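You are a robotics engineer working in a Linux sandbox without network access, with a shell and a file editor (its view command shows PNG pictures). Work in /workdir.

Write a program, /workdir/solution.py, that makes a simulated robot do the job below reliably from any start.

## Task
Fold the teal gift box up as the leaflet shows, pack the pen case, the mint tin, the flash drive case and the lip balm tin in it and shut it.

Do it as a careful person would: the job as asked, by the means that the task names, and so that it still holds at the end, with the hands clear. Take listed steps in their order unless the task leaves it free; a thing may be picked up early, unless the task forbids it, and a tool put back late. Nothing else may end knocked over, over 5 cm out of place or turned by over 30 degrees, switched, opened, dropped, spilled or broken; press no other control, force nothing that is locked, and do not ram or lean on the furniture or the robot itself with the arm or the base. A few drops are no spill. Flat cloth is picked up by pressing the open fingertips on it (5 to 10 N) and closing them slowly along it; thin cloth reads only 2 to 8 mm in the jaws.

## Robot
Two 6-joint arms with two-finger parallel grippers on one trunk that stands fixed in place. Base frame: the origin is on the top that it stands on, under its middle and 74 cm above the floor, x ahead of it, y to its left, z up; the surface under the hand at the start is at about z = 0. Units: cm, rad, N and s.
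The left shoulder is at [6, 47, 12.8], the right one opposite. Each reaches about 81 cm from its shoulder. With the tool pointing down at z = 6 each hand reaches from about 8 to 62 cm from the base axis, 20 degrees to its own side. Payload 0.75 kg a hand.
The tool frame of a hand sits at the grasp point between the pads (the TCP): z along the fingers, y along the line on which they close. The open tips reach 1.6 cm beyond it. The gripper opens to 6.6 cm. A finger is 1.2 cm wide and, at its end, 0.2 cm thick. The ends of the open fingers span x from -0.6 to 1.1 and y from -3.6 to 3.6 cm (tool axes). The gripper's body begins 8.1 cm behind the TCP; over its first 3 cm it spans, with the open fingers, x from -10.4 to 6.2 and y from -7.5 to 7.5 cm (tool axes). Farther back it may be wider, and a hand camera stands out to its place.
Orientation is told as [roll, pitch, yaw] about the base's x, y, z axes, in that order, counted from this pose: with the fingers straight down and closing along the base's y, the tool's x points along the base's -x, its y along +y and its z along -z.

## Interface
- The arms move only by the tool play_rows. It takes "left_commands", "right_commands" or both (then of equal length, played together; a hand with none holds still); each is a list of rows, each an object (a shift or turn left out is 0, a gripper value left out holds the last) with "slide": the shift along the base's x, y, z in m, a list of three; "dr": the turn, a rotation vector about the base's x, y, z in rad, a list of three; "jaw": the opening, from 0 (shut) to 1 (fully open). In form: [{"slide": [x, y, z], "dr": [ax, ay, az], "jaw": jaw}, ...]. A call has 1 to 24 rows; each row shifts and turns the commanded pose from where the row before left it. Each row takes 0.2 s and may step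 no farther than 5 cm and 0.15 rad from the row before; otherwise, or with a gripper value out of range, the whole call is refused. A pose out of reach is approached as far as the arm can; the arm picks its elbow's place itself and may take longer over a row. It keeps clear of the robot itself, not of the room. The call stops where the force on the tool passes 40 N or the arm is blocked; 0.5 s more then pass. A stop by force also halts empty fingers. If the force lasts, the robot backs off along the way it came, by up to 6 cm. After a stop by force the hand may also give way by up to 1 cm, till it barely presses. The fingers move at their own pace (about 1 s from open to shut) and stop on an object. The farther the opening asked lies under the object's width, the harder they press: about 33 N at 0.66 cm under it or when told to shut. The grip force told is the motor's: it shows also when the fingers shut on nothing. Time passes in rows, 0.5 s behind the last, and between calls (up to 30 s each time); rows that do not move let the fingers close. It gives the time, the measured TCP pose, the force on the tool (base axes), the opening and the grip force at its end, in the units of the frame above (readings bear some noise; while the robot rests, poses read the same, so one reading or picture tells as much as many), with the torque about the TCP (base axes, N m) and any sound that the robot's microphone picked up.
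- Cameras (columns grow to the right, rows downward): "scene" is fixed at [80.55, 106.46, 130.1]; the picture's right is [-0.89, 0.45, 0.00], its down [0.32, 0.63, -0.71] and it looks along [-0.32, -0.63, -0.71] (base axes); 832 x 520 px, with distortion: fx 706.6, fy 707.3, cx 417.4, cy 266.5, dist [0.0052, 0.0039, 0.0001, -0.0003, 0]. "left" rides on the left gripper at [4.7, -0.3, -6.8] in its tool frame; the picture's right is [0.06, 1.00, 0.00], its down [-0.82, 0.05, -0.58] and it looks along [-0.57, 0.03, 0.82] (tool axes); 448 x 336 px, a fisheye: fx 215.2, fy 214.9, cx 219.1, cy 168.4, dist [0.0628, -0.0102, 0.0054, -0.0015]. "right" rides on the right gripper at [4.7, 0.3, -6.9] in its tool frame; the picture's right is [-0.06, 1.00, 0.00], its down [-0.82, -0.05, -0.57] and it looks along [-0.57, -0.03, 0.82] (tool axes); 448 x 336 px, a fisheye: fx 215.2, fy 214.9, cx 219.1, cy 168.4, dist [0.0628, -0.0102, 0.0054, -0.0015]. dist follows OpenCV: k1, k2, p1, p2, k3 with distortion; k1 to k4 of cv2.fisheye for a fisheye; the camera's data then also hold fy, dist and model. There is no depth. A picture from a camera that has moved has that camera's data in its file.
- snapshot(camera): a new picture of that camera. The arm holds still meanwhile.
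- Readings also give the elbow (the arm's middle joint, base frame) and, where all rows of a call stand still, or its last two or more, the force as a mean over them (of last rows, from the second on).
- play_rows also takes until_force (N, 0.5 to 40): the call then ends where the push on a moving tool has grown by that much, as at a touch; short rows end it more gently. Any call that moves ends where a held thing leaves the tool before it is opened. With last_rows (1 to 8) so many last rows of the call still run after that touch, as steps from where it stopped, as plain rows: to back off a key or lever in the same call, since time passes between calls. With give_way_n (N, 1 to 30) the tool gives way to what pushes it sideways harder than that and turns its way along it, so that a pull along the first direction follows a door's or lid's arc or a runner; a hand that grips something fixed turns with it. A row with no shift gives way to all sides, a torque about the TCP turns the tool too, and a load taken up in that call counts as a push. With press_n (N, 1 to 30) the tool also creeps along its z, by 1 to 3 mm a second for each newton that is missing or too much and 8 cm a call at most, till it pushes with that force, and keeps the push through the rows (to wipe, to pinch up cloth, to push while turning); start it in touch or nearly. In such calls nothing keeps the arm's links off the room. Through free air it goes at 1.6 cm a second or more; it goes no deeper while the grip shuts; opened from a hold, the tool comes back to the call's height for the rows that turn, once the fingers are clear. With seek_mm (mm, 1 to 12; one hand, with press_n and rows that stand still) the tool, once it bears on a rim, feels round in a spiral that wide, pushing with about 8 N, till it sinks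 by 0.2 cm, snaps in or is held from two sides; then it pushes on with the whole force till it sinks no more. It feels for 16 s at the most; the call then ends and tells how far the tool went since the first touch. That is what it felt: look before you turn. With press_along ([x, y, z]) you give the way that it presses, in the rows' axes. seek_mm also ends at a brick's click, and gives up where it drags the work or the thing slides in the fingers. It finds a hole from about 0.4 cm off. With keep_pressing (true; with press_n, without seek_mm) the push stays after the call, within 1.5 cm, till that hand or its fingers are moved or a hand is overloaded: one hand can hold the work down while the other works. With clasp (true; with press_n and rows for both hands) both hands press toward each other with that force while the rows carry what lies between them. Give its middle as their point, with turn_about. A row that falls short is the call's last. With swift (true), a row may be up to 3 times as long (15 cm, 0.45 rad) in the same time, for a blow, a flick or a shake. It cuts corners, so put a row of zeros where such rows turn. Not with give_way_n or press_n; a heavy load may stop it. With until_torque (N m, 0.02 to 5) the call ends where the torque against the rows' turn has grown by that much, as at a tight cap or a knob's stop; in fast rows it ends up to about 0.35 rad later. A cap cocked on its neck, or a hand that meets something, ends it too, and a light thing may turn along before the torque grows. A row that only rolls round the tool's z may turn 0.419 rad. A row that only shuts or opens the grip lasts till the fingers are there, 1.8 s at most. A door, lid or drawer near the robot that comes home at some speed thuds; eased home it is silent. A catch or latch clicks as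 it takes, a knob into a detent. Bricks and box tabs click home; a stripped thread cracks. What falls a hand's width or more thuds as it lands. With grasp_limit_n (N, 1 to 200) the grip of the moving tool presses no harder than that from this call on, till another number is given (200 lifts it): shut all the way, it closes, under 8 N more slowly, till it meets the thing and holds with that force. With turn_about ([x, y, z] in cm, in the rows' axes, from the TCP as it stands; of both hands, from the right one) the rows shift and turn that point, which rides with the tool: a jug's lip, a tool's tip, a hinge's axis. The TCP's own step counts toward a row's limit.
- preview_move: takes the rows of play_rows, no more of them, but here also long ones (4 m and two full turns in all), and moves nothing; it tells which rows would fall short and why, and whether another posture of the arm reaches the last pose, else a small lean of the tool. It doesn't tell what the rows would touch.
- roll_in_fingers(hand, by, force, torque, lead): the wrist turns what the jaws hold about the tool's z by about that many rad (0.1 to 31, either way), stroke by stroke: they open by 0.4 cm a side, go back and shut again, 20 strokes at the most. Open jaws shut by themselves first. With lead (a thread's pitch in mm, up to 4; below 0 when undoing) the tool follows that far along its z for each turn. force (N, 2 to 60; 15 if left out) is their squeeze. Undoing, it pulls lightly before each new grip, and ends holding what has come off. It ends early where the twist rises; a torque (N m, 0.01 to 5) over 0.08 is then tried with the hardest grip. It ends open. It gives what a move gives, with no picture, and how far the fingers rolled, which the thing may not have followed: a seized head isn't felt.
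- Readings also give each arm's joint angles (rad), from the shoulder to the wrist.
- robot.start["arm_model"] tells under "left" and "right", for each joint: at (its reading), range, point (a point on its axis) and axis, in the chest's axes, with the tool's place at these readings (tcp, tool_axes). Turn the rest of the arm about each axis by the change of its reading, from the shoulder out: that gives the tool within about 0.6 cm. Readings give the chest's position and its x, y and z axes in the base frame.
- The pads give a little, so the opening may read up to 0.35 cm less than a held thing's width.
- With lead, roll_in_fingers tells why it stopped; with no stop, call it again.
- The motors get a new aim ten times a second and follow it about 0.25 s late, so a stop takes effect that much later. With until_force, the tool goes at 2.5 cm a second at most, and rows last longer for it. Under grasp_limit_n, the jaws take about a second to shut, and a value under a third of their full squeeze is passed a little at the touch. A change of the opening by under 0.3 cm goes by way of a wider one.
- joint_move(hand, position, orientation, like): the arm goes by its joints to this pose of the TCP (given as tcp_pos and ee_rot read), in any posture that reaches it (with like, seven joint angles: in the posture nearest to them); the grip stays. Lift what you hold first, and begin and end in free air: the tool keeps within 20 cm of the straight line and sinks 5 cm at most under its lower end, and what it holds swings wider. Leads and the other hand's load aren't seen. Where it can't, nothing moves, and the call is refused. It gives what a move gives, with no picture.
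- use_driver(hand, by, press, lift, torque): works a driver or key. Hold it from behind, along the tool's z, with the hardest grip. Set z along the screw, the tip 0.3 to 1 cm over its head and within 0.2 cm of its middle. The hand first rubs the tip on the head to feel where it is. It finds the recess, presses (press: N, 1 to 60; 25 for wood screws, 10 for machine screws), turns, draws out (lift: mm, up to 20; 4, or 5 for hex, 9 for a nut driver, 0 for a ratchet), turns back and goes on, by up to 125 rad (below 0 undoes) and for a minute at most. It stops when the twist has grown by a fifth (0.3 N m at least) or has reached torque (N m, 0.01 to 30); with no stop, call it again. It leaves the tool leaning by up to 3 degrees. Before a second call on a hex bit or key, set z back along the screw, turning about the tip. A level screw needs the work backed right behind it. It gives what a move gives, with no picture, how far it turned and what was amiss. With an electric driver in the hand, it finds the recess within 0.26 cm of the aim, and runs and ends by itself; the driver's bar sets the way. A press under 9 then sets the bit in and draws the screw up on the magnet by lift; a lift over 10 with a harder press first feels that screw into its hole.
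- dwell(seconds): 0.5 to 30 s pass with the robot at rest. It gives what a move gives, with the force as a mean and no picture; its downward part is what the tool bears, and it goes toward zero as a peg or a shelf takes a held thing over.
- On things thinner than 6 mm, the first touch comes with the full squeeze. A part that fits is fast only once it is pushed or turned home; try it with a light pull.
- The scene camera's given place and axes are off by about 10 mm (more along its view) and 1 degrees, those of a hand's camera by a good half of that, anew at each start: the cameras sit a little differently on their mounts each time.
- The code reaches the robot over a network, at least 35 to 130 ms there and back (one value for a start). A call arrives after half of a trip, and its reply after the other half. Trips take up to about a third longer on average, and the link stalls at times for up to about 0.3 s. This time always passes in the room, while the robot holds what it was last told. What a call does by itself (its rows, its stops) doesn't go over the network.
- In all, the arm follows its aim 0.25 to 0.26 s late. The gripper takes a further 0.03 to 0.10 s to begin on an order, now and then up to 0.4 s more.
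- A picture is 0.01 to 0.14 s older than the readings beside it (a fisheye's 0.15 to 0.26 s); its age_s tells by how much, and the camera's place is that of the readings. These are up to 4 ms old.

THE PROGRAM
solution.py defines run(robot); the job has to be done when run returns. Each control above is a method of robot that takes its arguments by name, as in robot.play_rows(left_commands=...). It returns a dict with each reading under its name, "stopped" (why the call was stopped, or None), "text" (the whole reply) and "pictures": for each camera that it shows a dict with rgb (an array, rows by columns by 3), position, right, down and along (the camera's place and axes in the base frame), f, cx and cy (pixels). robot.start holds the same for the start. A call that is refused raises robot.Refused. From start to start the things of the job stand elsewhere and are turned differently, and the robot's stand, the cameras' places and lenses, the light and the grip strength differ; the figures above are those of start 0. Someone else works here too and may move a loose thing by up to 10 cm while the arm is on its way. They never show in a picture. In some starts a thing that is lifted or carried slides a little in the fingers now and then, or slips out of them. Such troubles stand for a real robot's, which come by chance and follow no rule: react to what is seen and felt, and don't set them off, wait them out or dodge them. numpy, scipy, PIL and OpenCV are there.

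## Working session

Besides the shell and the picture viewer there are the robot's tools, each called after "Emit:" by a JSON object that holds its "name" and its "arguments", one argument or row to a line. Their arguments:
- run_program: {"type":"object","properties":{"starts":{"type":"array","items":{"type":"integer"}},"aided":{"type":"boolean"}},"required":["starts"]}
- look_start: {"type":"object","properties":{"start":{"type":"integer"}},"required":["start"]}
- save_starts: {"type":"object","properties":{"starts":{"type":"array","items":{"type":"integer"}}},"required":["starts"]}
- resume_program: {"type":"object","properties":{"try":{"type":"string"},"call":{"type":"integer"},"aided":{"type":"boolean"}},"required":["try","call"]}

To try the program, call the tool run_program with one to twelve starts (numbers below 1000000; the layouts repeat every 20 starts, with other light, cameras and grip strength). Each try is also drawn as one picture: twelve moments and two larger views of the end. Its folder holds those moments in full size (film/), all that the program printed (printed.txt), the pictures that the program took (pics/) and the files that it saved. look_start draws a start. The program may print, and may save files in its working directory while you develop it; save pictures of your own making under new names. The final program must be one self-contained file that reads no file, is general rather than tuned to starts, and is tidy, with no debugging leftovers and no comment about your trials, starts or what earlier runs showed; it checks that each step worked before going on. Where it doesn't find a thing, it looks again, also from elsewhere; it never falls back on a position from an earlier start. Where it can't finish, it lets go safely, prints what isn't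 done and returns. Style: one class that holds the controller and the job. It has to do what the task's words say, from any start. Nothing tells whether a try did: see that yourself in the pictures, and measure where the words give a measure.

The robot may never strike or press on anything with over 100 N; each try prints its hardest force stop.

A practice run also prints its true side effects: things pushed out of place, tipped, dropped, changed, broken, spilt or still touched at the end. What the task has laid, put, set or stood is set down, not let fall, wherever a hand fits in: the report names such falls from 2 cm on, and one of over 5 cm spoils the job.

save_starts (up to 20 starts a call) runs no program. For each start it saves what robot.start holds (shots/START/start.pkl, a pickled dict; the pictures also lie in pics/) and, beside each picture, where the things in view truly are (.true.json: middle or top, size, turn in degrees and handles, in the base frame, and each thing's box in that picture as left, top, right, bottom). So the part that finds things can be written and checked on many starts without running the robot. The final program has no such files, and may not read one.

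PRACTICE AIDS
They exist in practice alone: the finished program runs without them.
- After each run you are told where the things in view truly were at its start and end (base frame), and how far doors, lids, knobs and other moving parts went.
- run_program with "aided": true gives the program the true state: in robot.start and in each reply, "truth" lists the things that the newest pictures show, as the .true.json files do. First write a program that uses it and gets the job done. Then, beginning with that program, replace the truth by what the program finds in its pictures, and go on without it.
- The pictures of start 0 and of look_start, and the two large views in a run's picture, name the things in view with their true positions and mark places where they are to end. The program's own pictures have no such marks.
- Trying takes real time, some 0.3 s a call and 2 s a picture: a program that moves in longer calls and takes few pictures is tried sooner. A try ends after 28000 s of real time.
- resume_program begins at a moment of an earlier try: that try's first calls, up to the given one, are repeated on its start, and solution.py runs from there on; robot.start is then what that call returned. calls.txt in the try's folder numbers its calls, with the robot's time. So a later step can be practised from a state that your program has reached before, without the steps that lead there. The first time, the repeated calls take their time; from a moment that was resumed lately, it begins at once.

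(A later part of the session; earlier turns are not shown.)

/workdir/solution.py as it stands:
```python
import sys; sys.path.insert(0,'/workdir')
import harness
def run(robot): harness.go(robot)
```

```bash
cd /workdir && ls && wc -l src/*.py harness.py solution.py && cat src/a_head.py
```

```text
__pycache__
boxm.py
cam.py
ctl.py
dev.py
harness.py
kin.py
mont.py
ops.py
pics
runs
shots
solution.py
src
start0
t1.py
t2.py
t3.py
t4.py
t5.py
t6.py
t7.py
t8.py
t9.py
v
  365 src/a_head.py
  233 src/b_ctl.py
   82 src/c_job.py
   63 harness.py
    3 solution.py
  746 total
"""Fold the teal gift box, pack the four items in it and shut it.

Work is planned in the box's frame: u runs toward the front wall, v to its left,
z up, in cm; angles are in degrees unless they are joint angles.
"""
from types import SimpleNamespace

import cv2
import numpy as np
from scipy.optimize import least_squares
from scipy.spatial.transform import Rotation

X, Y, Z = np.eye(3)
DOWN = np.diag([-1.0, 1.0, -1.0])  # tool axes at zero roll, pitch and yaw

# Arm: the joints that move, and how they yield to gravity, friction and load.
JOINTS = [0, 1, 3, 4, 5, 6]
STIFFNESS = np.array([150, 300, 300, 40, 70, 20.0])  # N m / rad
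FRICTION = np.radians([0.16, 0.42, 0.35, 0.13, 0.22, 0.15])
LOAD_FRICTION = np.radians([0, 0.078, 0, 0, 0, 0])  # per N m of gravity
SAG = np.radians([0, 0.165, 0.085, 0.7, 0.2, 0])  # per N m of gravity
# Unknown errors of an arm: joint offsets, base shift, base tilt, tool tilt, flex.
ARM_SIGMA = np.r_[np.radians([1.2, 1.5, 1.5, 4, 2, 4]), 0.7, 0.7, 0.3,
                  np.radians([0.3, 0.3, 0.35, 0.35, 0.1, 0.15])]
TIP = np.array([0.35, 0.0, 1.6])  # between the fingertips, tool axes

# The blank. Panel: parent, point on its hinge, hinge axis, outline when flat.
CARD = 0.3


def mirror(outline):
    return [(u, -v) for u, v in outline][::-1]


def both(half):
    return half + mirror(half)


PANELS = {
    "base": (None, (0, 0), (1, 0), both([(7.15, 9.65), (-7.15, 9.65)])),
    "front": ("base", (7.15, 0), (0, -1), both([(11.85, 9.65), (7.15, 9.65)])),
    "top": ("front", (11.85, 0), (0, -1), both([(12.5, 9.3), (11.85, 9.3)])),
    "inner": ("top", (12.5, 0), (0, -1), both(
        [(16.95, 3.65), (17.25, 3.8), (17.25, 6.9), (16.95, 7.05), (16.95, 9.0), (12.5, 9.25)])),
    "back": ("base", (-7.15, 0), (0, 1), both([(-7.15, 9.65), (-11.9, 9.65)])),
    "lid": ("back", (-11.9, 0), (0, 1), both([(-11.9, 9.25), (-25.2, 9.25)])),
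    "flap": ("lid", (-25.2, 0), (0, 1), both([(-25.2, 8.6), (-29.0, 7.5)])),
}
for _s, _n, _m in ((1, "+", list), (-1, "-", mirror)):
    PANELS["side" + _n] = ("base", (0, 9.65 * _s), (_s, 0), _m(
        [(6.85, 9.65), (6.85, 14.35), (-6.95, 14.35), (-6.95, 9.65)]))
    PANELS["front ear" + _n] = ("side" + _n, (6.85, 0), (0, -1), _m(
        [(12.75, 9.95), (12.75, 13.1), (10.8, 14.15), (6.85, 14.15), (6.85, 9.95)]))
    PANELS["back ear" + _n] = ("side" + _n, (-6.95, 0), (0, 1), _m(
        [(-6.95, 9.95), (-6.95, 14.15), (-10.3, 14.15), (-12.25, 13.3), (-12.25, 9.95)]))
    PANELS["wing" + _n] = ("lid", (0, 9.25 * _s), (_s, 0), _m(
        [(-12.3, 9.25), (-12.8, 10.2), (-14.2, 11.6), (-16.5, 12.9), (-22.9, 12.9), (-24.3, 9.25)]))
NAMES = list(PANELS)
SLOT = [(6.15, 3.55), (6.15, 7.15), (6.7, 7.15), (6.7, 3.55)]


class Trouble(Exception):
    """A step could not be done."""


# ---------------------------------------------------------------- geometry

def turn(vector):
    return cv2.Rodrigues(np.array(vector, float))[0]


def about(axis, degrees):
    return turn(axis * np.radians(degrees))


def turn_of(matrix):
    return Rotation.from_matrix(matrix).as_rotvec()


def heading(degrees):
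    return about(Z, degrees)[:, 0]


def leaning(toward, tilt, spin=0):
    """Tool axes with the hand leaning to a heading; at no spin the -y finger is the lower."""
    return about(Z, toward + 90) @ about(X, tilt) @ about(Z, spin) @ DOWN


def forward(arm, q):
    """Tool place, axes, Jacobian and gravity torques at joint angles q."""
    R, t, axes, points = np.eye(3), np.zeros(3), np.zeros((6, 3)), np.zeros((6, 3))
    for i in range(6):
        axes[i], points[i] = R @ arm.axes[i], R @ arm.points[i] + t
        R = R @ turn(arm.axes[i] * (q[i] - arm.at[i]))
        t = points[i] - R @ arm.points[i]
    p, R = R @ arm.tcp + t, R @ arm.tool
    J = np.vstack([np.cross(axes, p - points).T, axes.T])
    weight = np.zeros(6)
    for mass, centre, n in ((0.8, points[1:3].mean(0), 2), (0.6, points[[2, 4]].mean(0), 3),
                            (0.3, points[4], 4), (0.9, points[4] + 9 * R[:, 2], 6)):
        d = centre - points[:n]
        weight[:n] += 0.098 * mass * (d[:, 0] * axes[:n, 1] - d[:, 1] * axes[:n, 0])
    return p, R, J, weight


def actual(arm, q, error):
    """Where the tool truly is when the joints read q."""
    flex = np.r_[0, error[13:15], 0, 0, 0] * forward(arm, q)[3]
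    p, R, J, _ = forward(arm, q + error[:6] + flex)
    base, tilt = turn([*error[9:11], 0]), turn([*error[11:13], 0])
    p = base @ (p - arm.points[1]) + arm.points[1] + error[6:9]
    return p + base @ R @ (TIP - tilt @ TIP), base @ R @ tilt, J


def inverse(model, p, R, q):
    """Joint angles near q that bring a model's tool to a pose, and the miss in cm."""
    q = np.array(q, float)
    for _ in range(60):
        at, axes, J = model(q)[:3]
        miss = np.r_[p - at, 20 * turn_of(R @ axes.T)]
        if np.linalg.norm(miss) < 2e-3:
            break
        J = np.vstack([J[:3], 20 * J[3:]])
        step = J.T @ np.linalg.solve(J @ J.T + 0.3 * np.eye(6), miss)
        q += step * min(1, 0.4 / abs(step).max())
    return q, np.linalg.norm(miss)


def panel_frames(angles):
    """Each panel's turn and shift from the flat blank, in the box's frame."""
    frames = {"base": (np.eye(3), np.zeros(3))}
    for name in NAMES[1:]:
        parent, point, axis, _ = PANELS[name]
        R, p = about(np.array([*axis, 0.0]), angles[name]), np.array([*point, CARD / 2])
        above, shift = frames[parent]
        frames[name] = (above @ R, above @ (p - R @ p) + shift)
    return frames


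def within(outline, points):
    a = np.array(outline, float)
    b, x, y = np.roll(a, -1, 0), points[:, :1], points[:, 1:2]
    crossing = (b[:, 0] - a[:, 0]) * (y - a[:, 1]) / (b[:, 1] - a[:, 1] + 1e-12) + a[:, 0]
    return (((a[:, 1] > y) != (b[:, 1] > y)) & (x < crossing)).sum(1) % 2 == 1


def first_panel(frames, eye, points):
    """How far along the rays from the eye through the points card is met (1 is the point)."""
    best = np.full(len(points), np.inf)
    for name, (R, t) in frames.items():
        start, ray = (eye - t) @ R, (points - eye) @ R
        s = (CARD / 2 - start[2]) / (ray[:, 2] + 1e-12)
        hit = (s > 0) & (s < best) & within(PANELS[name][3], start + s[:, None] * ray)
        best[hit] = s[hit]
    return best


def edge_samples():
    """Points along every panel's outline: place, outward way, panel, whether on a cut edge."""
    rows = []
    for index, name in enumerate(NAMES):
        for ring in [PANELS[name][3]] + ([SLOT, mirror(SLOT)] if name == "base" else []):
            for a, b in zip(np.array(ring, float), np.roll(ring, -1, 0)):
                length = np.linalg.norm(b - a)
                count = int(length / 0.4) if length > 0.9 else 0
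                rows += [[*(a + (b - a) * (k + 0.5) / count), CARD / 2,
                          (b - a)[1] / length, (a - b)[0] / length, 0, index] for k in range(count)]
    rows = np.array(rows)
    place, out, panel = rows[:, :3], rows[:, 3:6], rows[:, 6].astype(int)
    joined = sum(within(PANELS[n][3], place + 0.1 * out) & (panel != i) for i, n in enumerate(NAMES))
    return place, out, panel, joined == 0


def carried_by(name, hinge):
    return name is not None and (name == hinge or carried_by(PANELS[name][0], hinge))


EDGE, EDGE_OUT, EDGE_PANEL, EDGE_CUT = edge_samples()
CARRIES = np.array([[carried_by(name, hinge) for hinge in NAMES] for name in NAMES])


# ---------------------------------------------------------------- pictures

def camera_axes(camera):
    return np.array([camera["right"], camera["down"], camera["along"]], float)


def carried(camera, R, shift):
    """The camera after its frame is turned and shifted."""
    right, down, along = camera_axes(camera) @ R.T
    return dict(camera, position=R @ camera["position"] + shift, right=right, down=down, along=along)


def project(camera, points):
    q, k = (points - np.array(camera["position"])) @ camera_axes(camera).T, camera["dist"]
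    if camera["model"] == "fisheye":
        r = np.hypot(q[..., 0], q[..., 1]) + 1e-9
        a = np.arctan2(r, q[..., 2])
        scale = a * np.polyval([k[3], k[2], k[1], k[0], 1], np.minimum(a * a, 3)) / r
    else:
        depth = np.maximum(q[..., 2], 1e-3)
        r2 = np.minimum((q[..., 0] ** 2 + q[..., 1] ** 2) / depth ** 2, 2)
        scale = (1 + r2 * (k[0] + r2 * k[1])) / depth
    return q[..., :2] * scale[..., None] * [camera["f"], camera["fy"]] + [camera["cx"], camera["cy"]]


def sample(image, pixels):
    """Image values at any array of pixel places; zero outside the image."""
    flat = np.clip(pixels.reshape(-1, 2), -9, 9999).astype(np.float32)
    padded = np.pad(flat, ((0, 1024 - len(flat) % 1024), (0, 0))).reshape(-1, 1024, 2)
    values = cv2.remap(image, padded, None, cv2.INTER_LINEAR, borderValue=0)
    return values.reshape(-1, *image.shape[2:])[:len(flat)].reshape(pixels.shape[:-1] + image.shape[2:])


def across(camera, points, along, outward):
    """Pixels of points on edges, and the unit pixel ways across those edges, pointing outward."""
    pixels = project(camera, points)
    way = (project(camera, points + 0.02 * along) - pixels)[:, ::-1] * [1, -1]
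    way *= np.sign((way * (project(camera, points + 0.02 * outward) - pixels)).sum(1))[:, None]
    return pixels, way / (np.linalg.norm(way, axis=1)[:, None] + 1e-12)


def colour_maps(rgb):
    """Teal strength, teal purity, and where the view is free of the robot's black parts."""
    image = cv2.GaussianBlur(rgb.astype(np.float32), (0, 0), 0.6)
    strength = image[..., 1:].mean(2) - image[..., 0]
    purity = strength / (image.mean(2) + 25)
    dark = ((image.max(2) < 0.45 * np.percentile(image.max(2), 90)) & (purity < 0.25)).astype(np.uint8)
    solid = cv2.dilate(cv2.morphologyEx(dark, cv2.MORPH_OPEN, np.ones((8, 8))), np.ones((5, 5)))
    return strength, purity, (1 - solid).astype(np.float32)


def finger_edges(opening):
    """Points on the fingers' outlines as the hand's camera sees them, in tool axes."""
    front, back = np.array([0.836, opening / 2 + 0.317, 1.6]), np.array([-0.136, opening / 2, 1.6])
    lines = ((front, np.array([0.2, 0.417, -1]), np.linspace(0.3, 2.5, 10), [1, 0, 0.3]),
             (back, np.array([-0.37, 0.104, -1]), np.linspace(0.3, 5, 12), [0, -1, 0]),
             (back, 0.972 * X, np.linspace(0.2, 0.8, 5), [0, -1, 0]))
    rows = np.array([np.array([start + t * way, way, out]) * [1, side, 1]
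                     for side in (-1, 1) for start, way, ts, out in lines for t in ts])
    return rows[:, 0], rows[:, 1], rows[:, 2]


def mount_from_fingers(camera, opening):
    """The hand camera's true place in tool axes, from where it shows the fingers."""
    def nudged(x):
        R = turn(x[3:])
        return carried(camera, R, camera["position"] - R @ camera["position"] + x[:3])

    value = camera["rgb"].astype(np.float32).max(2)
    points, along, outward = finger_edges(opening)
    soft, way = np.log(cv2.GaussianBlur(value, (0, 0), 1.5) + 20), across(camera, points, along, outward)[1]
    x = np.zeros(6)
    for span, step, gap in ((2.4, 0.2, 4), (0.2, 0.05, 2)):
        line = np.arange(-span, span + 0.01, step)
        shifts = np.stack(np.meshgrid(line, line, line), -1).reshape(-1, 3) + x[:3]
        pixels = project(camera, points - shifts[:, None])
        contrast = sample(soft, pixels + gap * way) - sample(soft, pixels - gap * way)
        x[:3] = shifts[np.minimum(contrast, 0.8).mean(1).argmax()]
    sharp = cv2.GaussianBlur(value, (0, 0), 0.6)
    for reach in (6, 4, 3):
        pixels, way = across(nudged(x), points, along, outward)
        steps = np.arange(-reach, reach + 0.01, 0.25)
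        profile = sample(sharp, pixels[:, None] + way[:, None] * steps[:, None])
        rise = profile[:, 4:] - profile[:, :-4]
        target, seen = (pixels * way).sum(1) + steps[2:-2][rise.argmax(1)], rise.max(1) > 12
        fit = least_squares(
            lambda y: np.r_[55 * y[3:], ((project(nudged(y), points) * way).sum(1) - target)[seen]],
            x, loss="soft_l1", f_scale=0.5)
        x = fit.x
    return nudged(x), np.mean(abs(fit.fun[3:]) < 1) * seen.mean() if seen.any() else 0


def visible_edges(camera, angles):
    """Where teal should end in a picture: points, pixels, ways across, and sample numbers."""
    frames = panel_frames(angles)
    R = np.array([frames[n][0] for n in NAMES])[EDGE_PANEL]
    middle = np.einsum("nij,nj->ni", R, EDGE) + np.array([frames[n][1] for n in NAMES])[EDGE_PANEL]
    out, normal, eye = np.einsum("nij,nj->ni", R, EDGE_OUT), R[:, :, 2], camera["position"]
    sight = middle - eye
    distance = np.linalg.norm(sight, axis=1)
    sight /= distance[:, None]
    along, facing = np.cross(normal, out), (normal * sight).sum(1)
    beyond = np.cross(along, sight)
    beyond *= (np.sign((beyond * out).sum(1)) / np.linalg.norm(beyond, axis=1))[:, None]
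    points = middle + CARD / 2 * np.where(EDGE_CUT[:, None], -np.sign(facing)[:, None] * normal, beyond)
    strip = EDGE_CUT & (-(out * sight).sum(1) * CARD * camera["f"] / distance > 1.5)
    ahead = first_panel(frames, eye, points + 0.25 * beyond)
    clear = (np.isinf(ahead) | (strip & (ahead > 1 - 0.5 / distance)) | (EDGE_PANEL == 0) & EDGE_CUT
             & (ahead > 1 - 0.5 / distance)) & (first_panel(frames, eye, points) > 1 - 0.5 / distance)
    pixels, way = across(camera, points, along, beyond)
    size = np.array(camera["rgb"].shape[1::-1])
    keep = np.nonzero(clear & (abs(facing) > 0.08) & ((pixels > 4) & (pixels < size - 5)).all(1))[0]
    return points[keep], pixels[keep], way[keep], keep, frames


def teal_ends(maps, pixels, way, reach):
    """How far along each way the teal really ends, and whether it was found within reach."""
    steps = np.arange(-reach - 2, reach + 2.01, 0.5)
    line = pixels[:, None] + way[:, None] * steps[:, None]
    strength, purity, free = (sample(m, line) for m in maps)
    drop = strength[:, 3:-5] - strength[:, 5:-3]
    ends = (purity[:, :-8] > 0.25) & (purity[:, 6:-2] < 0.7 * purity[:, :-8]) & (free[:, 8:] > 0.9)
    score = np.where(ends, drop, 0) * np.exp(-0.5 * (steps[4:-4] / reach) ** 2)
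    rows, best = np.arange(len(pixels)), score.argmax(1)
    found = (score[rows, best] > 4) & (best > 0) & (best < drop.shape[1] - 1)
    a, b, c = (drop[rows, np.clip(best + k, 0, drop.shape[1] - 1)] for k in (-1, 0, 1))
    fine = np.clip(0.5 * (a - c) / np.minimum(a - 2 * b + c, -1e-6), -1, 1)
    return steps[4:-4][best] + 0.5 * fine, found


def fit_box(camera, pivot, angles, prior):
    """Fit the camera's pose (shift, turn about the pivot) and the hinges' angles to a picture.

    Gives the change of those values, their covariance, and for each panel how many of its
    edge points were in view and how many of those matched.
    """
    maps, information = colour_maps(camera["rgb"]), np.linalg.inv(prior)
    x, covariance = np.zeros(len(prior)), prior
    for reach in (32, 22, 15, 10, 6, 4, 3, 2.5):
        R = turn(x[3:6])
        view = carried(camera, R, pivot - R @ pivot + x[:3])
        bent = {name: angles[name] + change for name, change in zip(NAMES, x[6:])}
        points, pixels, way, index, frames = visible_edges(view, bent)
        slope = np.stack([((project(view, points + 0.01 * e) - pixels) * way).sum(1) for e in np.eye(3)], 1) * 100
        J = np.hstack([-slope, -np.cross(points - pivot - x[:3], slope), np.zeros((len(points), len(NAMES)))])
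        for k, name in enumerate(NAMES[1:], 1):
            (axes, shift), (_, point, axis, _) = frames[name], PANELS[name]
            swing = np.cross(axes @ [*axis, 0], points - axes @ [*point, CARD / 2] - shift)
            J[:, 6 + k] = np.radians((swing * slope).sum(1)) * CARRIES[EDGE_PANEL[index], k]
        offset, found = teal_ends(maps, pixels, way, reach)
        step, noise = np.zeros(len(x)), max(reach / 3, 1.0)
        for _ in range(4):
            weight = found / (1 + (2 * (offset - J @ step) / noise) ** 2) / noise ** 2
            covariance = np.linalg.inv(J.T @ (J * weight[:, None]) + information)
            step = covariance @ (J.T @ (weight * offset) - information @ x)
        x = x + step
    in_view = (sample(maps[2], pixels + 2 * way) > 0.9) & (sample(maps[2], pixels - 2 * way) > 0.9)
    matched = found & (abs(offset - J @ step) < 1.2)
    counts = [np.bincount(EDGE_PANEL[index][m], minlength=len(NAMES)) for m in (in_view | matched, matched)]
    return x, covariance, counts[0], counts[1]


def search_box(camera, angles, guess, spans):
    """The box's place and heading near a guess that best explain the teal in a picture."""
    _, purity, free = colour_maps(camera["rgb"])
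    evidence = cv2.GaussianBlur(np.where(purity > 0.25, 1, -free).astype(np.float32), (0, 0), 1.5)
    frames = panel_frames(angles)
    card = np.array([frames[NAMES[k]][0] @ p + frames[NAMES[k]][1]
                     for p, k in zip((EDGE - 0.9 * EDGE_OUT)[::7], EDGE_PANEL[::7])])
    around = np.array([frames[NAMES[k]][0] @ p + frames[NAMES[k]][1]
                       for p, k in zip((EDGE + 1.5 * EDGE_OUT)[::4], EDGE_PANEL[::4])])
    eye = (camera["position"] - [*guess[:2], 0]) @ about(Z, guess[2])
    around = around[np.isinf(first_panel(frames, eye, around))]
    points, sign = np.vstack([card, around]), np.r_[np.ones(len(card)), -np.ones(len(around))]
    best = (-np.inf, guess)
    for (span, sweep), step, swing in ((spans, 2, 8), ((2, 8), 0.5, 2)):
        line, (x, y, yaw) = np.arange(-span, span + 0.01, step), best[1]
        places = np.stack(np.meshgrid(x + line, y + line, 0), -1).reshape(-1, 1, 3)
        for h in yaw + np.arange(-sweep, sweep + 0.01, swing):
            score = sample(evidence, project(camera, places + points @ about(Z, h).T)) @ sign / len(sign)
            if score.max() > best[0]:
                best = (score.max(), np.array([*places[score.argmax(), 0, :2], h]))
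    return best
```

```bash
cd /workdir && cat src/b_ctl.py
```

```text
class BoxPacker:
    """Holds the two-arm controller, what is known of the box, and the job."""

    def __init__(self, robot):
        self.robot, self.reading = robot, robot.start
        self.arms = {hand: self.new_arm(hand, k) for k, hand in enumerate(("left", "right"))}
        # One filter holds the box's place and heading, then the errors of both arms.
        self.state = np.zeros(3 + 2 * len(ARM_SIGMA))
        self.covariance = np.diag(np.r_[2, 2, 3, ARM_SIGMA, ARM_SIGMA] ** 2)
        self.angles = dict.fromkeys(NAMES, 0.0)
        self.doubt = dict.fromkeys(NAMES, 0.2)
        self.near, self.far = "right", "left"
        for hand in self.arms:
            self.read(hand)
            self.arms[hand].command = self.read_pose(hand)
            self.hold_here(hand)

    # ------------------------------------------------------------ arms

    def new_arm(self, hand, number):
        model, chest = self.reading["arm_model"][hand], np.array([0, 0, 12.8])
        axes = np.array(model["axis"], float)[JOINTS]
        left, _, right = np.linalg.svd(np.array(model["tool_axes"]).T)
        first = 3 + number * len(ARM_SIGMA)
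        return SimpleNamespace(
            at=np.array(model["at"])[JOINTS], axes=axes / np.linalg.norm(axes, axis=1)[:, None],
            points=np.array(model["point"])[JOINTS] + chest, tcp=np.array(model["tcp"]) + chest,
            tool=left @ right, limits=np.array(model["range"])[JOINTS], mount=None,
            errors=slice(first, first + len(ARM_SIGMA)), drift=np.zeros(6), trim=np.zeros(3))

    def call(self, control, **arguments):
        reply = getattr(self.robot, control)(**arguments)
        if control != "snapshot":
            self.reading = reply
            for hand in self.arms:
                self.read(hand)
        return reply

    def read_pose(self, hand):
        turned = Rotation.from_euler("xyz", self.reading[hand + "_ee_rot"]).as_matrix()
        return np.array(self.reading[hand + "_tcp_pos"], float), turned @ DOWN

    def read(self, hand):
        arm = self.arms[hand]
        rough = np.array(self.reading[hand + "_joint angles"])[JOINTS]
        arm.q = inverse(lambda q: forward(arm, q), *self.read_pose(hand), rough)[0]
        arm.opening, arm.force = self.reading[hand + "_opening"], np.array(self.reading[hand + "_contact_force"])

    def hold_here(self, hand):
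        """Plan on from where the arm has come to rest."""
        arm = self.arms[hand]
        arm.goal, arm.aim, arm.push, arm.trim = arm.q.copy(), arm.q.copy(), np.zeros(3), np.zeros(3)

    def box_frame(self, state=None):
        x, y, yaw = (self.state if state is None else state)[:3]
        return about(Z, yaw), np.array([x, y, 0])

    def tool_pose(self, hand, q=None, state=None):
        """The tool's true place, axes and Jacobian in the box's frame."""
        arm, (B, origin) = self.arms[hand], self.box_frame(state)
        p, R, J = actual(arm, arm.q if q is None else q, (self.state if state is None else state)[arm.errors])
        return (p - origin) @ B, B.T @ R, np.vstack([B.T @ J[:3], B.T @ J[3:]])

    def tip(self, hand, finger=0, q=None):
        """Where a fingertip (-1 or 1), or the point between them, is."""
        p, R, _ = self.tool_pose(hand, q)
        return p + R @ (TIP + finger * self.arms[hand].opening / 2 * Y)

    def posture(self, hand, p, R):
        """Joint angles for a tool pose, with the wrist unflipped; None if out of reach."""
        arm, (B, origin) = self.arms[hand], self.box_frame()
        wrist = B @ (p - 20 * R[:, 2]) + origin - arm.points[1]
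        waist, x_axis = np.arctan2(wrist[1], wrist[0]), B @ R[:, 0]
        seed = np.array([waist, 0.3, 1.6, 0, 1.2, waist - np.arctan2(-x_axis[1], -x_axis[0])])
        q, miss = inverse(lambda q: self.tool_pose(hand, q), p, R, seed)
        q = (q + np.pi) % (2 * np.pi) - np.pi
        inside = (q > arm.limits[:, 0] + 0.08).all() and (q < arm.limits[:, 1] - 0.08).all()
        return q if miss < 0.05 and inside and q[2] > 0.3 and q[4] > 0.15 else None

    def play(self, plans, trim=True):
        """Play rows of (joint goal, push on the world, jaw), making up for sag and friction."""
        rows = {hand: [] for hand in plans}
        for k in range(max(map(len, plans.values()))):
            steps = {}
            for hand, plan in plans.items():
                arm, (q, push, jaw) = self.arms[hand], plan[min(k, len(plan) - 1)]
                _, _, J, weight = forward(arm, q)
                arm.trim = arm.trim * np.exp(-np.linalg.norm(J[:3] @ (q - arm.goal)) / 8)
                aim = q + J[:3].T @ (self.box_frame()[0] @ push) / 100 / STIFFNESS
                moving = abs(aim - arm.aim) > np.radians(0.06)
                arm.drift = np.where(moving, np.sign(aim - arm.aim), arm.drift)
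                arm.goal, arm.push, arm.aim = q, push, np.where(moving, aim, arm.aim)
                p, R = forward(arm, aim - SAG * weight + (FRICTION + LOAD_FRICTION * abs(weight)) * arm.drift)[:2]
                steps[hand] = (p + arm.trim - arm.command[0], turn_of(R @ arm.command[1].T), jaw)
                arm.command = (p + arm.trim, R)
            parts = 1 + int(max(max(np.linalg.norm(s[0]) / 4.9, np.linalg.norm(s[1]) / 0.148) for s in steps.values()))
            for hand, (shift, turned, jaw) in steps.items():
                row = {"slide": list(shift / 100 / parts), "dr": list(turned / parts)}
                rows[hand] += [row if jaw is None else dict(row, jaw=float(jaw))] * parts
        for first in range(0, len(rows[hand]), 24):
            reply = self.call("play_rows", **{h + "_commands": r[first:first + 24] for h, r in rows.items()})
            if reply["stopped"] or "out of reach" in reply["text"]:
                self.take_up_stop(reply)
                return False
        for hand in plans:
            arm = self.arms[hand]
            if trim and not arm.push.any():
                arm.trim += np.clip(0.8 * (forward(arm, arm.goal)[0] - forward(arm, arm.q)[0]), -0.3, 0.3)
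                arm.aim = arm.q.copy()
        return True

    def take_up_stop(self, reply):
        """Work out the commanded poses after a call that was stopped or fell short."""
        for hand, arm in self.arms.items():
            if reply["stopped"]:
                arm.command = self.read_pose(hand)
            elif hand + " hand out of reach" in reply["text"]:
                arm.command = forward(arm, arm.q - SAG * forward(arm, arm.q)[3])[:2]
            else:
                continue
            self.hold_here(hand)

    def line(self, hand, poses, step=2.5, jaw=None):
        """Rows that go straight through tool poses (place, axes, push)."""
        arm, plan = self.arms[hand], []
        q, (p0, R0, _), push0 = arm.goal, self.tool_pose(hand, arm.goal), arm.push
        for p, R, push in poses:
            turned, push = turn_of(R @ R0.T), np.zeros(3) if push is None else np.array(push, float)
            count = 1 + int(max(np.linalg.norm(p - p0) / step, np.linalg.norm(turned) / 0.11))
            for t in np.arange(1, count + 1) / count:
                q, miss = inverse(lambda a: self.tool_pose(hand, a), p0 + t * (p - p0), turn(t * turned) @ R0, q)
                if miss > 0.5:
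                    raise Trouble(f"the {hand} hand cannot reach its place")
                plan.append((q, push0 + t * (push - push0), jaw))
            p0, R0, push0 = p, R, push
        return plan

    def trace(self, hand, tips, R=None, finger=0, push=None, step=2.5, jaw=None, trim=True):
        """Lead a fingertip (-1 or 1), or the point between them, through places."""
        tips, arm = np.atleast_2d(tips), self.arms[hand]
        R = self.tool_pose(hand, arm.goal)[1] if R is None else R
        offset = R @ (TIP + finger * (arm.opening if jaw is None else 6.6 * jaw) / 2 * Y)
        pushes = push if np.ndim(push) == 2 else [push] * len(tips)
        return self.play({hand: self.line(hand, [(t - offset, R, f) for t, f in zip(tips, pushes)], step, jaw)}, trim)

    def rise(self, hand, height):
        """Rows that take the fingertips straight up to a height."""
        p, R, _ = self.tool_pose(hand, self.arms[hand].goal)
        return self.line(hand, [(p + max(0.0, height - (p + R @ TIP)[2]) * Z, R, None)], 3.5)

    def flight(self, hand, tip, R, jaw=None, height=11):
        """Rows that rise, cross by the joints and come down with the fingertips' middle at a place."""
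        p = np.array(tip, float) - R @ TIP
        over = self.posture(hand, p + max(0.0, height - tip[2]) * Z, R)
        if over is None:
            raise Trouble(f"the {hand} hand cannot reach its place")
        plan = self.rise(hand, height)
        start = plan[-1][0]
        way = np.linalg.norm(self.tool_pose(hand, over)[0] - self.tool_pose(hand, start)[0])
        count = 1 + int(max(way / 3.5, abs(over - start).max() / 0.12))
        plan += [(start + t * (over - start), np.zeros(3), jaw) for t in np.arange(1, count + 1) / count]
        for z in np.linspace(height, tip[2], 2 + int((height - tip[2]) / 2.5))[1:] if tip[2] < height else []:
            over = inverse(lambda q: self.tool_pose(hand, q), p + (z - tip[2]) * Z, R, over)[0]
            plan.append((over, np.zeros(3), jaw))
        return plan

    def fly(self, hand, tip, R, jaw=None, height=11):
        if not self.play({hand: self.flight(hand, tip, R, jaw, height)}):
            raise Trouble(f"the {hand} hand was stopped on its way")

    def wait(self, seconds):
        self.call("dwell", seconds=seconds)

    def park(self, hand):
        """Swing a hand out to its own side by the joints; this also makes its command known."""
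        arm = self.arms[hand]
        self.play({hand: self.rise(hand, 16)})
        place = np.array([30, np.sign(arm.points[1, 1]) * 44, 24])
        self.call("joint_move", hand=hand, position=place.tolist(), orientation=[0, 0, 0])
        arm.command = (place, DOWN)
        self.hold_here(hand)

    # ------------------------------------------------------------ looking

    def picture(self, hand):
        """A hand camera's picture, with the camera's true place in the box's frame."""
        self.wait(0.5)
        arm, camera = self.arms[hand], self.call("snapshot", camera=hand)["pictures"][hand]
        if arm.mount is None or arm.mount[1] < 0.8 and arm.opening > 6:
            p, R = self.read_pose(hand)
            mount = mount_from_fingers(carried(camera, R.T, -p @ R), arm.opening)
            if arm.mount is None or mount[1] > arm.mount[1]:
                arm.mount = mount
        p, R, _ = self.tool_pose(hand)
        return carried(dict(arm.mount[0], rgb=camera["rgb"]), R, p)

    def loosen(self, shift, yaw):
        """Allow for the box having moved."""
        self.covariance[:3, :3] += np.diag([shift, shift, yaw]) ** 2

    def expect(self, name, angle, doubt):
        self.angles[name], self.doubt[name] = angle, doubt

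    def match(self, hand, camera):
        """Fit the box to a hand's picture; gives the filter's next values and the match's tally."""
        pivot, (_, R, _) = self.tip(hand), self.tool_pose(hand)
        H = np.zeros((6, len(self.state)))
        for k in [0, 1, 2, *range(len(self.state))[self.arms[hand].errors]]:
            p, turned, _ = self.tool_pose(hand, state=self.state + 1e-5 * np.eye(len(self.state))[k])
            H[:, k] = np.r_[p + turned @ TIP - pivot, turn_of(turned @ R.T)] / 1e-5
        covariance = self.covariance.copy()
        shifts = self.arms[hand].errors.start + np.arange(6, 9)
        covariance[shifts, shifts] += 0.07 ** 2
        spread = H @ covariance @ H.T + np.diag([0.04] * 3 + [0.005] * 3) ** 2
        prior = np.diag(np.r_[np.zeros(6), [self.doubt[n] for n in NAMES]] ** 2)
        prior[:6, :6] = spread
        x, after, in_view, matched = fit_box(camera, pivot, self.angles, prior)
        gain = covariance @ H.T @ np.linalg.inv(spread)
        return SimpleNamespace(
            state=self.state + gain @ x[:6], covariance=covariance - gain @ (spread - after[:6, :6]) @ gain.T,
            angles={n: self.angles[n] + c for n, c in zip(NAMES, x[6:])},
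            doubt={n: min(self.doubt[n], max(1.5, 2 * s)) for n, s in zip(NAMES, np.sqrt(np.diag(after))[6:])},
            in_view=dict(zip(NAMES, in_view)), matched=dict(zip(NAMES, matched)),
            good=matched.sum() >= 30 and matched.sum() > 0.6 * in_view.sum())

    def look(self, hand):
        """Update the box's place, its hinges and the arm's errors from a hand's picture."""
        found = self.match(hand, self.picture(hand))
        if found.good:
            self.state, self.covariance = found.state, found.covariance
            self.angles, self.doubt = found.angles, found.doubt
        return found
```

```bash
cd /workdir && cat src/c_job.py harness.py solution.py mont.py
```

```text
    # ------------------------------------------------------------ the job

    def find_blank(self):
        for hand in self.arms:
            self.park(hand)
        camera = self.call("snapshot", camera="scene")["pictures"]["scene"]
        score, self.state[:3] = search_box(camera, self.angles, np.array([22, 0, 0]), (30, 180))
        if self.box_frame()[0][1, 1] < 0:
            self.near, self.far = self.far, self.near
        N, F = self.near, self.far
        self.play({N: self.flight(N, (0, -13, 14), leaning(-90, 15), 1), F: self.flight(F, (0, 13, 14), leaning(90, 25, 180), 1)})
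        self.look(N); self.look(F)
        self.play({N: self.flight(N, (3, -11, 7), leaning(-90, 15, 70), 1, 8), F: self.flight(F, (2, 14, 7), leaning(90, 25, 240), 1, 8)})
        self.look(N); self.look(F)

    def pin(self, hand, at, R, force=18):
        self.fly(hand, (*at, 1.5), R, 1)
        self.trace(hand, (*at, 0.35), push=-force * Z, step=0.4)

    def lift(self, hand, name, at, way, width, R, finger, top=56, force=12):
        hinge, out = np.array([*at, 0.0]), heading(way)
        low = CARD * np.sqrt(1 - R[2, 2] ** 2)
        self.fly(hand, hinge + (width + 1) * out + 2.5 * Z - finger * 3.3 * R[:, 1], R, 1)
        self.loosen(0.15, 0.5); self.look(hand)
        start = hinge + (width + 0.75) * out
        self.trace(hand, start + (low + 0.5) * Z, R, finger)
        self.trace(hand, start + (low - 0.05) * Z, R, finger, -3 * Z, 0.25)
        low = self.tip(hand, finger)[2]
        self.note('down', self.tip(hand, finger) - start)
        self.trace(hand, [hinge + width * out + low * Z] * 2, R, finger, [-2 * Z - 2 * out, -2 * Z - force * out], 0.25)
        self.note('push', self.tip(hand, finger) - hinge - width * out)
        arc = [out * np.cos(a) + Z * np.sin(a) for a in np.radians(np.arange(8, top + 1, 8))]
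        self.trace(hand, [hinge + low * Z + width * e for e in arc], R, finger, [-force * e for e in arc])
        self.trace(hand, [hinge + (width + 1.2) * arc[-1], hinge + (width + 1.5) * out + 3.5 * Z], R, finger, step=1)
        self.expect(name, 25, 15); self.loosen(0.2, 0.7); self.look(hand)

    def bend(self, hand, name, at, way, width, R, finger, top=126, hold=5):
        hinge, out, r = np.array([*at, CARD / 2]), heading(way), width - 1
        def under(angle):
            a = np.radians(angle)
            return hinge + r * (out * np.cos(a) + Z * np.sin(a)) + 0.3 * (out * np.sin(a) - Z * np.cos(a))
        self.trace(hand, hinge + (width + 0.8) * out + 0.6 * Z, R, finger, step=1.5)
        self.trace(hand, [hinge + (r + .3) * out + 0.6 * Z] + [under(a) for a in np.linspace(30, top, 10)], R, finger, step=1, trim=False)
        self.wait(hold)
        self.trace(hand, [under(a) for a in np.linspace(top, 55, 5)] + [hinge + (r + 1) * out + 6 * Z], R, finger)
        self.expect(name, 0.6 * (top - 5), 10); self.loosen(0.2, 0.7); self.look(hand)

    def ear(self, hand, su, sv, R, top=150, r=4.2, z=2.4):
        hinge = np.array([6.9 * su, 9.9 * sv, z])
        at = lambda a: hinge + r * np.array([su * np.cos(np.radians(a)), -sv * np.sin(np.radians(a)), 0])
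        self.fly(hand, (11 * su, 13.5 * sv, z), R, 0, 8)
        self.trace(hand, [at(a) for a in np.linspace(-20, top - 20, 10)], step=1.2, trim=False)
        self.wait(1)
        self.trace(hand, [at(a) for a in np.linspace(top - 20, 55, 4)] + [at(55) + 6 * Z])
        self.expect(('front' if su > 0 else 'back') + ' ear' + ('+' if sv > 0 else '-'), 80, 12)

    def side_near(self):
        N, F = self.near, self.far
        self.pin(F, (1, 4), leaning(90, 20, -90))
        self.lift(N, 'side-', (3, -9.65), -90, 4.7, leaning(-90, 12), -1)
        self.bend(N, 'side-', (1, -9.65), -90, 4.7, leaning(-90, 25), -1)

    def side_far(self):
        N, F = self.near, self.far
        self.fly(F, (0, 14, 11), leaning(90, 25, 180))
        self.pin(N, (0, -4), leaning(-90, 12, -90))
        self.lift(F, 'side+', (0, 9.65), 90, 4.7, leaning(90, 25, 180), 1)
        self.bend(F, 'side+', (0, 9.65), 90, 4.7, leaning(90, 28, 180), 1)

    def ears_far(self):
        N, F = self.near, self.far
        self.ear(F, 1, 1, leaning(90, 20, 180)); self.ear(F, -1, 1, leaning(90, 20, 180))

    def ears_near(self):
        N, F = self.near, self.far
        self.fly(N, (0, -14, 11), leaning(-90, 12)); self.loosen(0.2, 0.7); self.look(N)
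        self.pin(F, (0, 3.5), leaning(90, 20, -90))
        self.ear(N, -1, -1, leaning(-90, 12)); self.ear(N, 1, -1, leaning(-90, 12))
        self.fly(N, (6, -10, 10), leaning(-90, 12), 1); self.loosen(0.2, 0.7); self.look(N)

    STEPS = 'find_blank side_near side_far ears_far ears_near'.split()
import sys,pickle,copy,glob,numpy as np,cv2
np.set_printoptions(precision=2,suppress=True,linewidth=200)
def load():
    import types; m=types.ModuleType('core'); sys.modules['core']=m
    exec(compile(''.join(open(f).read() for f in sorted(glob.glob('/workdir/src/*.py'))),'core','exec'),m.__dict__); return m
core=load()
TN={'front wall':'front','wall top':'top','inner wall':'inner','back wall':'back','lid':'lid','lid flap':'flap'}
for w,g in(('left','-'),('right','+')): TN.update({w+' side':'side'+g,w+' front ear':'front ear'+g,w+' back ear':'back ear'+g,w+' lid wing':'wing'+g})
sh=lambda n:n.replace('front ear','fe').replace('back ear','be').replace('side','s').replace('wing','w')
class H(core.BoxPacker):
    def __init__(s,robot,frm=None):
        s.f=open('log.txt','w'); s.n=0; s.tang={}; s.tbox=None; s.pics=[]; s.states={}; s.last={}; s.titems={}
        if frm:
            st=pickle.load(open(glob.glob(f'/workdir/runs/{frm[0]}*/states.pkl')[0],'rb'))[frm[1]]
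            s.__dict__.update(st); s.robot=robot
        else: super().__init__(robot); s.truth(robot.start)
    def note(s,*a): print(s.n,*a,file=s.f,flush=True)
    def truth(s,r):
        for t in r.get('truth') or []:
            if t['name']=='teal gift box': s.tbox=(*t['centre'],t['yaw'],t['tilt'])
            elif 'now' in t: s.tang[TN[t['name'][14:]]]=t['now']
            else: s.titems[t['name']]=t
    def changes(s):
        o=[f'{sh(k)}={v:.0f}' for k,v in s.tang.items() if abs(v-s.last.get(k,0))>.9]
        s.last.update({k:v for k,v in s.tang.items() if abs(v-s.last.get(k,0))>.9})
        if s.tbox and np.abs(np.array(s.tbox)-s.last.get('box',0)).max()>.15: o.append('box%s'%list(s.tbox)); s.last['box']=np.array(s.tbox)
        return ' '.join(o)
    def call(s,control,**k):
        s.n+=1; r=super().call(control,**k); s.truth(r)
        ex=[l[:170] for l in r['text'].split('\n') if l and not l.startswith(('left_','right_','clock','chest','left joints','right joints','stops so far'))] if control!='snapshot' else []
        if ex: s.note('  TXT',ex)
        if control=='dwell' and k['seconds']>.6: s.note('wait',s.changes())
        if control=='snapshot':
            for c,p in r['pictures'].items(): cv2.imwrite(f'p{s.n:03d}{c[0]}.png',p['rgb'][:,:,::-1])
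        return r
    def play(s,plans,*a,**k):
        ok=super().play(plans,*a,**k); o=[]
        for h in plans:
            A=s.arms[h]; e=s.tip(h)-s.tip(h,q=A.goal)
            o.append(f"{h[0]} e{e.round(1)} F{A.force.round().astype(int)}" if abs(e).max()>.35 or abs(A.force).max()>12 else '')
        c=s.changes()
        if c or any(o): s.note(sys._getframe(2).f_code.co_name,*o,c)
        return ok
    def match(s,h,cam):
        s.pics.append((s.n,h,cam,s.snapshot(),)); t0=s.tip(h); f=super().match(h,cam); old=s.state; s.state=f.state; d=s.tip(h)-t0; s.state=old
        s.note('look',h[0],'' if f.good else 'BAD',f'{sum(f.matched.values())}/{sum(f.in_view.values())}','d',d,' '.join(f'{sh(n)}={f.angles[n]:.0f}~{f.doubt[n]:.0f}({s.tang.get(n,np.nan):.0f})' for n in f.angles if s.doubt[n]>2))
        return f
    def snapshot(s):
        d={k:v for k,v in s.__dict__.items() if k not in('f','robot','pics','states')}
        d['reading']={k:v for k,v in s.reading.items() if k not in('pictures','truth')}
        return copy.deepcopy(d)
    def shot(s,c): s.call('snapshot',camera=c)
def go(robot,frm=None,steps=None,shots=True):
    d=H(robot,frm)
    if steps is None: steps=d.STEPS[d.STEPS.index(frm[1]) if frm else 0:]
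    try:
        for st in steps:
            d.states[st]=d.snapshot(); d.note('=====',st,d.reading['clock']); getattr(d,st)()
        d.states['end']=d.snapshot(); d.note('===== end',d.reading['clock'])
    except core.Trouble as e: d.note('TROUBLE',e)
    finally:
        pickle.dump(d.states,open('states.pkl','wb')); pickle.dump(d.pics,open('pics.pkl','wb'))
    for c in('left','right','scene') if shots else (): d.shot(c)
import sys; sys.path.insert(0,'/workdir')
import harness
def run(robot): harness.go(robot)
import sys, cv2, numpy as np
# usage: mont.py out cols scale files...
out,cols,sc=sys.argv[1],int(sys.argv[2]),float(sys.argv[3])
ims=[]
import os
if os.path.exists(out): os.remove(out)
for f in [f for f in sys.argv[4:] if os.path.exists(f)]:
    im=cv2.imread(f); im=cv2.resize(im,None,fx=sc,fy=sc,interpolation=cv2.INTER_CUBIC if sc>1 else cv2.INTER_AREA)
    cv2.putText(im,f.split('/')[-1][:-4],(4,16),0,.55,(0,255,255),1,cv2.LINE_AA); ims.append(im)
H=max(i.shape[0] for i in ims); W=max(i.shape[1] for i in ims)
rows=(len(ims)+cols-1)//cols
M=np.zeros((rows*H,cols*W,3),np.uint8)
for k,i in enumerate(ims): M[k//cols*H:k//cols*H+i.shape[0],k%cols*W:k%cols*W+i.shape[1]]=i
cv2.imwrite(out,M)
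```

Emit:
{"name": "run_program", "arguments": {
  "starts": [6],
  "aided": true
}}

```text
start 6: the program ran to its end; ended at 97 s after 59 calls; force stops 1, the hardest at 46 N; side effects: gift box is still touched; picture: runs/015_start6/film.png
truly, at the start (base frame, cm): teal gift box middle [20.0, -17.0, 0.2], turned 90.0 degrees; pen case middle [23.3, 23.2, 1.4], turned -73.0 degrees; teal gift box inside top [19.8, -17.0, 0.3], turned 90.0 degrees; mint tin middle [14.9, 25.2, 1.3], turned -73.0 degrees; flash drive case middle [17.4, 16.9, 1.4], turned -73.0 degrees; lip balm tin middle [8.8, 18.8, 1.4], turned -73.0 degrees; teal gift box right front ear middle [29.7, -5.0, 0.2], turned to -0.0 degrees (shut 90.0, open 0.0); teal gift box inner wall middle [34.8, -17.0, 0.2], turned to 0.0 degrees (shut 90.0, open 0.0); teal gift box wall top middle [32.2, -17.0, 0.2], turned to -0.0 degrees (shut 90.0, open 0.0); teal gift box front wall middle [29.5, -17.0, 0.2], turned to -0.0 degrees (shut 90.0, open 0.0); teal gift box right side middle [20.0, -5.0, 0.2], turned to 0.0 degrees (shut 90.0, open 0.0); gift tray middle [15.7, 20.9, 0.6], turned -73.0 degrees; teal gift box right back ear middle [10.5, -5.0, 0.2], turned to 0.0 degrees (shut 90.0, open 0.0); teal gift box left front ear middle [29.7, -29.0, 0.2], turned to -0.0 degrees (shut 90.0, open 0.0); teal gift box back wall middle [10.4, -17.0, 0.2], turned to -0.0 degrees (shut 90.0, open 0.0); teal gift box left side middle [20.0, -29.0, 0.2], turned to 0.0 degrees (shut 90.0, open 0.0)
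truly, at the end (base frame, cm): teal gift box middle [20.0, -16.7, 0.2], turned 90.0 degrees; pen case middle [23.3, 23.2, 1.4], turned -73.0 degrees; teal gift box inside top [19.8, -16.7, 0.3], turned 90.0 degrees; mint tin middle [14.9, 25.2, 1.3], turned -73.0 degrees; flash drive case middle [17.4, 16.9, 1.4], turned -73.0 degrees; lip balm tin middle [8.8, 18.8, 1.4], turned -73.0 degrees; teal gift box left side middle [20.0, -28.7, 0.2], turned to 0.3 degrees (shut 90.0, open 0.0); teal gift box back wall middle [10.4, -16.7, 0.2], turned to 0.0 degrees (shut 90.0, open 0.0); teal gift box front wall middle [29.5, -16.7, 0.2], turned to 0.0 degrees (shut 90.0, open 0.0); teal gift box left back ear middle [10.5, -28.7, 0.2], turned to 0.0 degrees (shut 90.0, open 0.0); teal gift box right front ear middle [29.7, -4.7, 0.2], turned to 0.0 degrees (shut 90.0, open 0.0); teal gift box left front ear middle [29.7, -28.7, 0.2], turned to 0.0 degrees (shut 90.0, open 0.0); teal gift box wall top middle [32.2, -16.7, 0.2], turned to -0.0 degrees (shut 90.0, open 0.0); teal gift box inner wall middle [34.8, -16.7, 0.2], turned to -0.0 degrees (shut 90.0, open 0.0); teal gift box right side middle [19.9, -4.7, 0.2], turned to 0.0 degrees (shut 90.0, open 0.0); teal gift box lid middle [1.4, -16.8, 0.2], turned to -0.0 degrees (shut 90.0, open 0.0)
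truly, parts that move: teal gift box right front ear turns from 90 (shut) to 0 (open) degrees: -0 at the start, -0 to -0 on the way, 0 at the end; teal gift box inner wall turns from 90 (shut) to 0 (open) degrees: 0 at the start, 0 to 0 on the way, -0 at the end; teal gift box wall top turns from 90 (shut) to 0 (open) degrees: -0 at the start, -0 to -0 on the way, -0 at the end; teal gift box front wall turns from 90 (shut) to 0 (open) degrees: -0 at the start, -0 to -0 on the way, 0 at the end; teal gift box right side turns from 90 (shut) to 0 (open) degrees: 0 at the start, 0 to 0 on the way, 0 at the end; teal gift box right back ear turns from 90 (shut) to 0 (open) degrees: 0 at the start, 0 to 0 on the way, 0 at the end; teal gift box left front ear turns from 90 (shut) to 0 (open) degrees: -0 at the start, -0 to -0 on the way, 0 at the end; teal gift box back wall turns from 90 (shut) to 0 (open) degrees: -0 at the start, -0 to -0 on the way, 0 at the end
```

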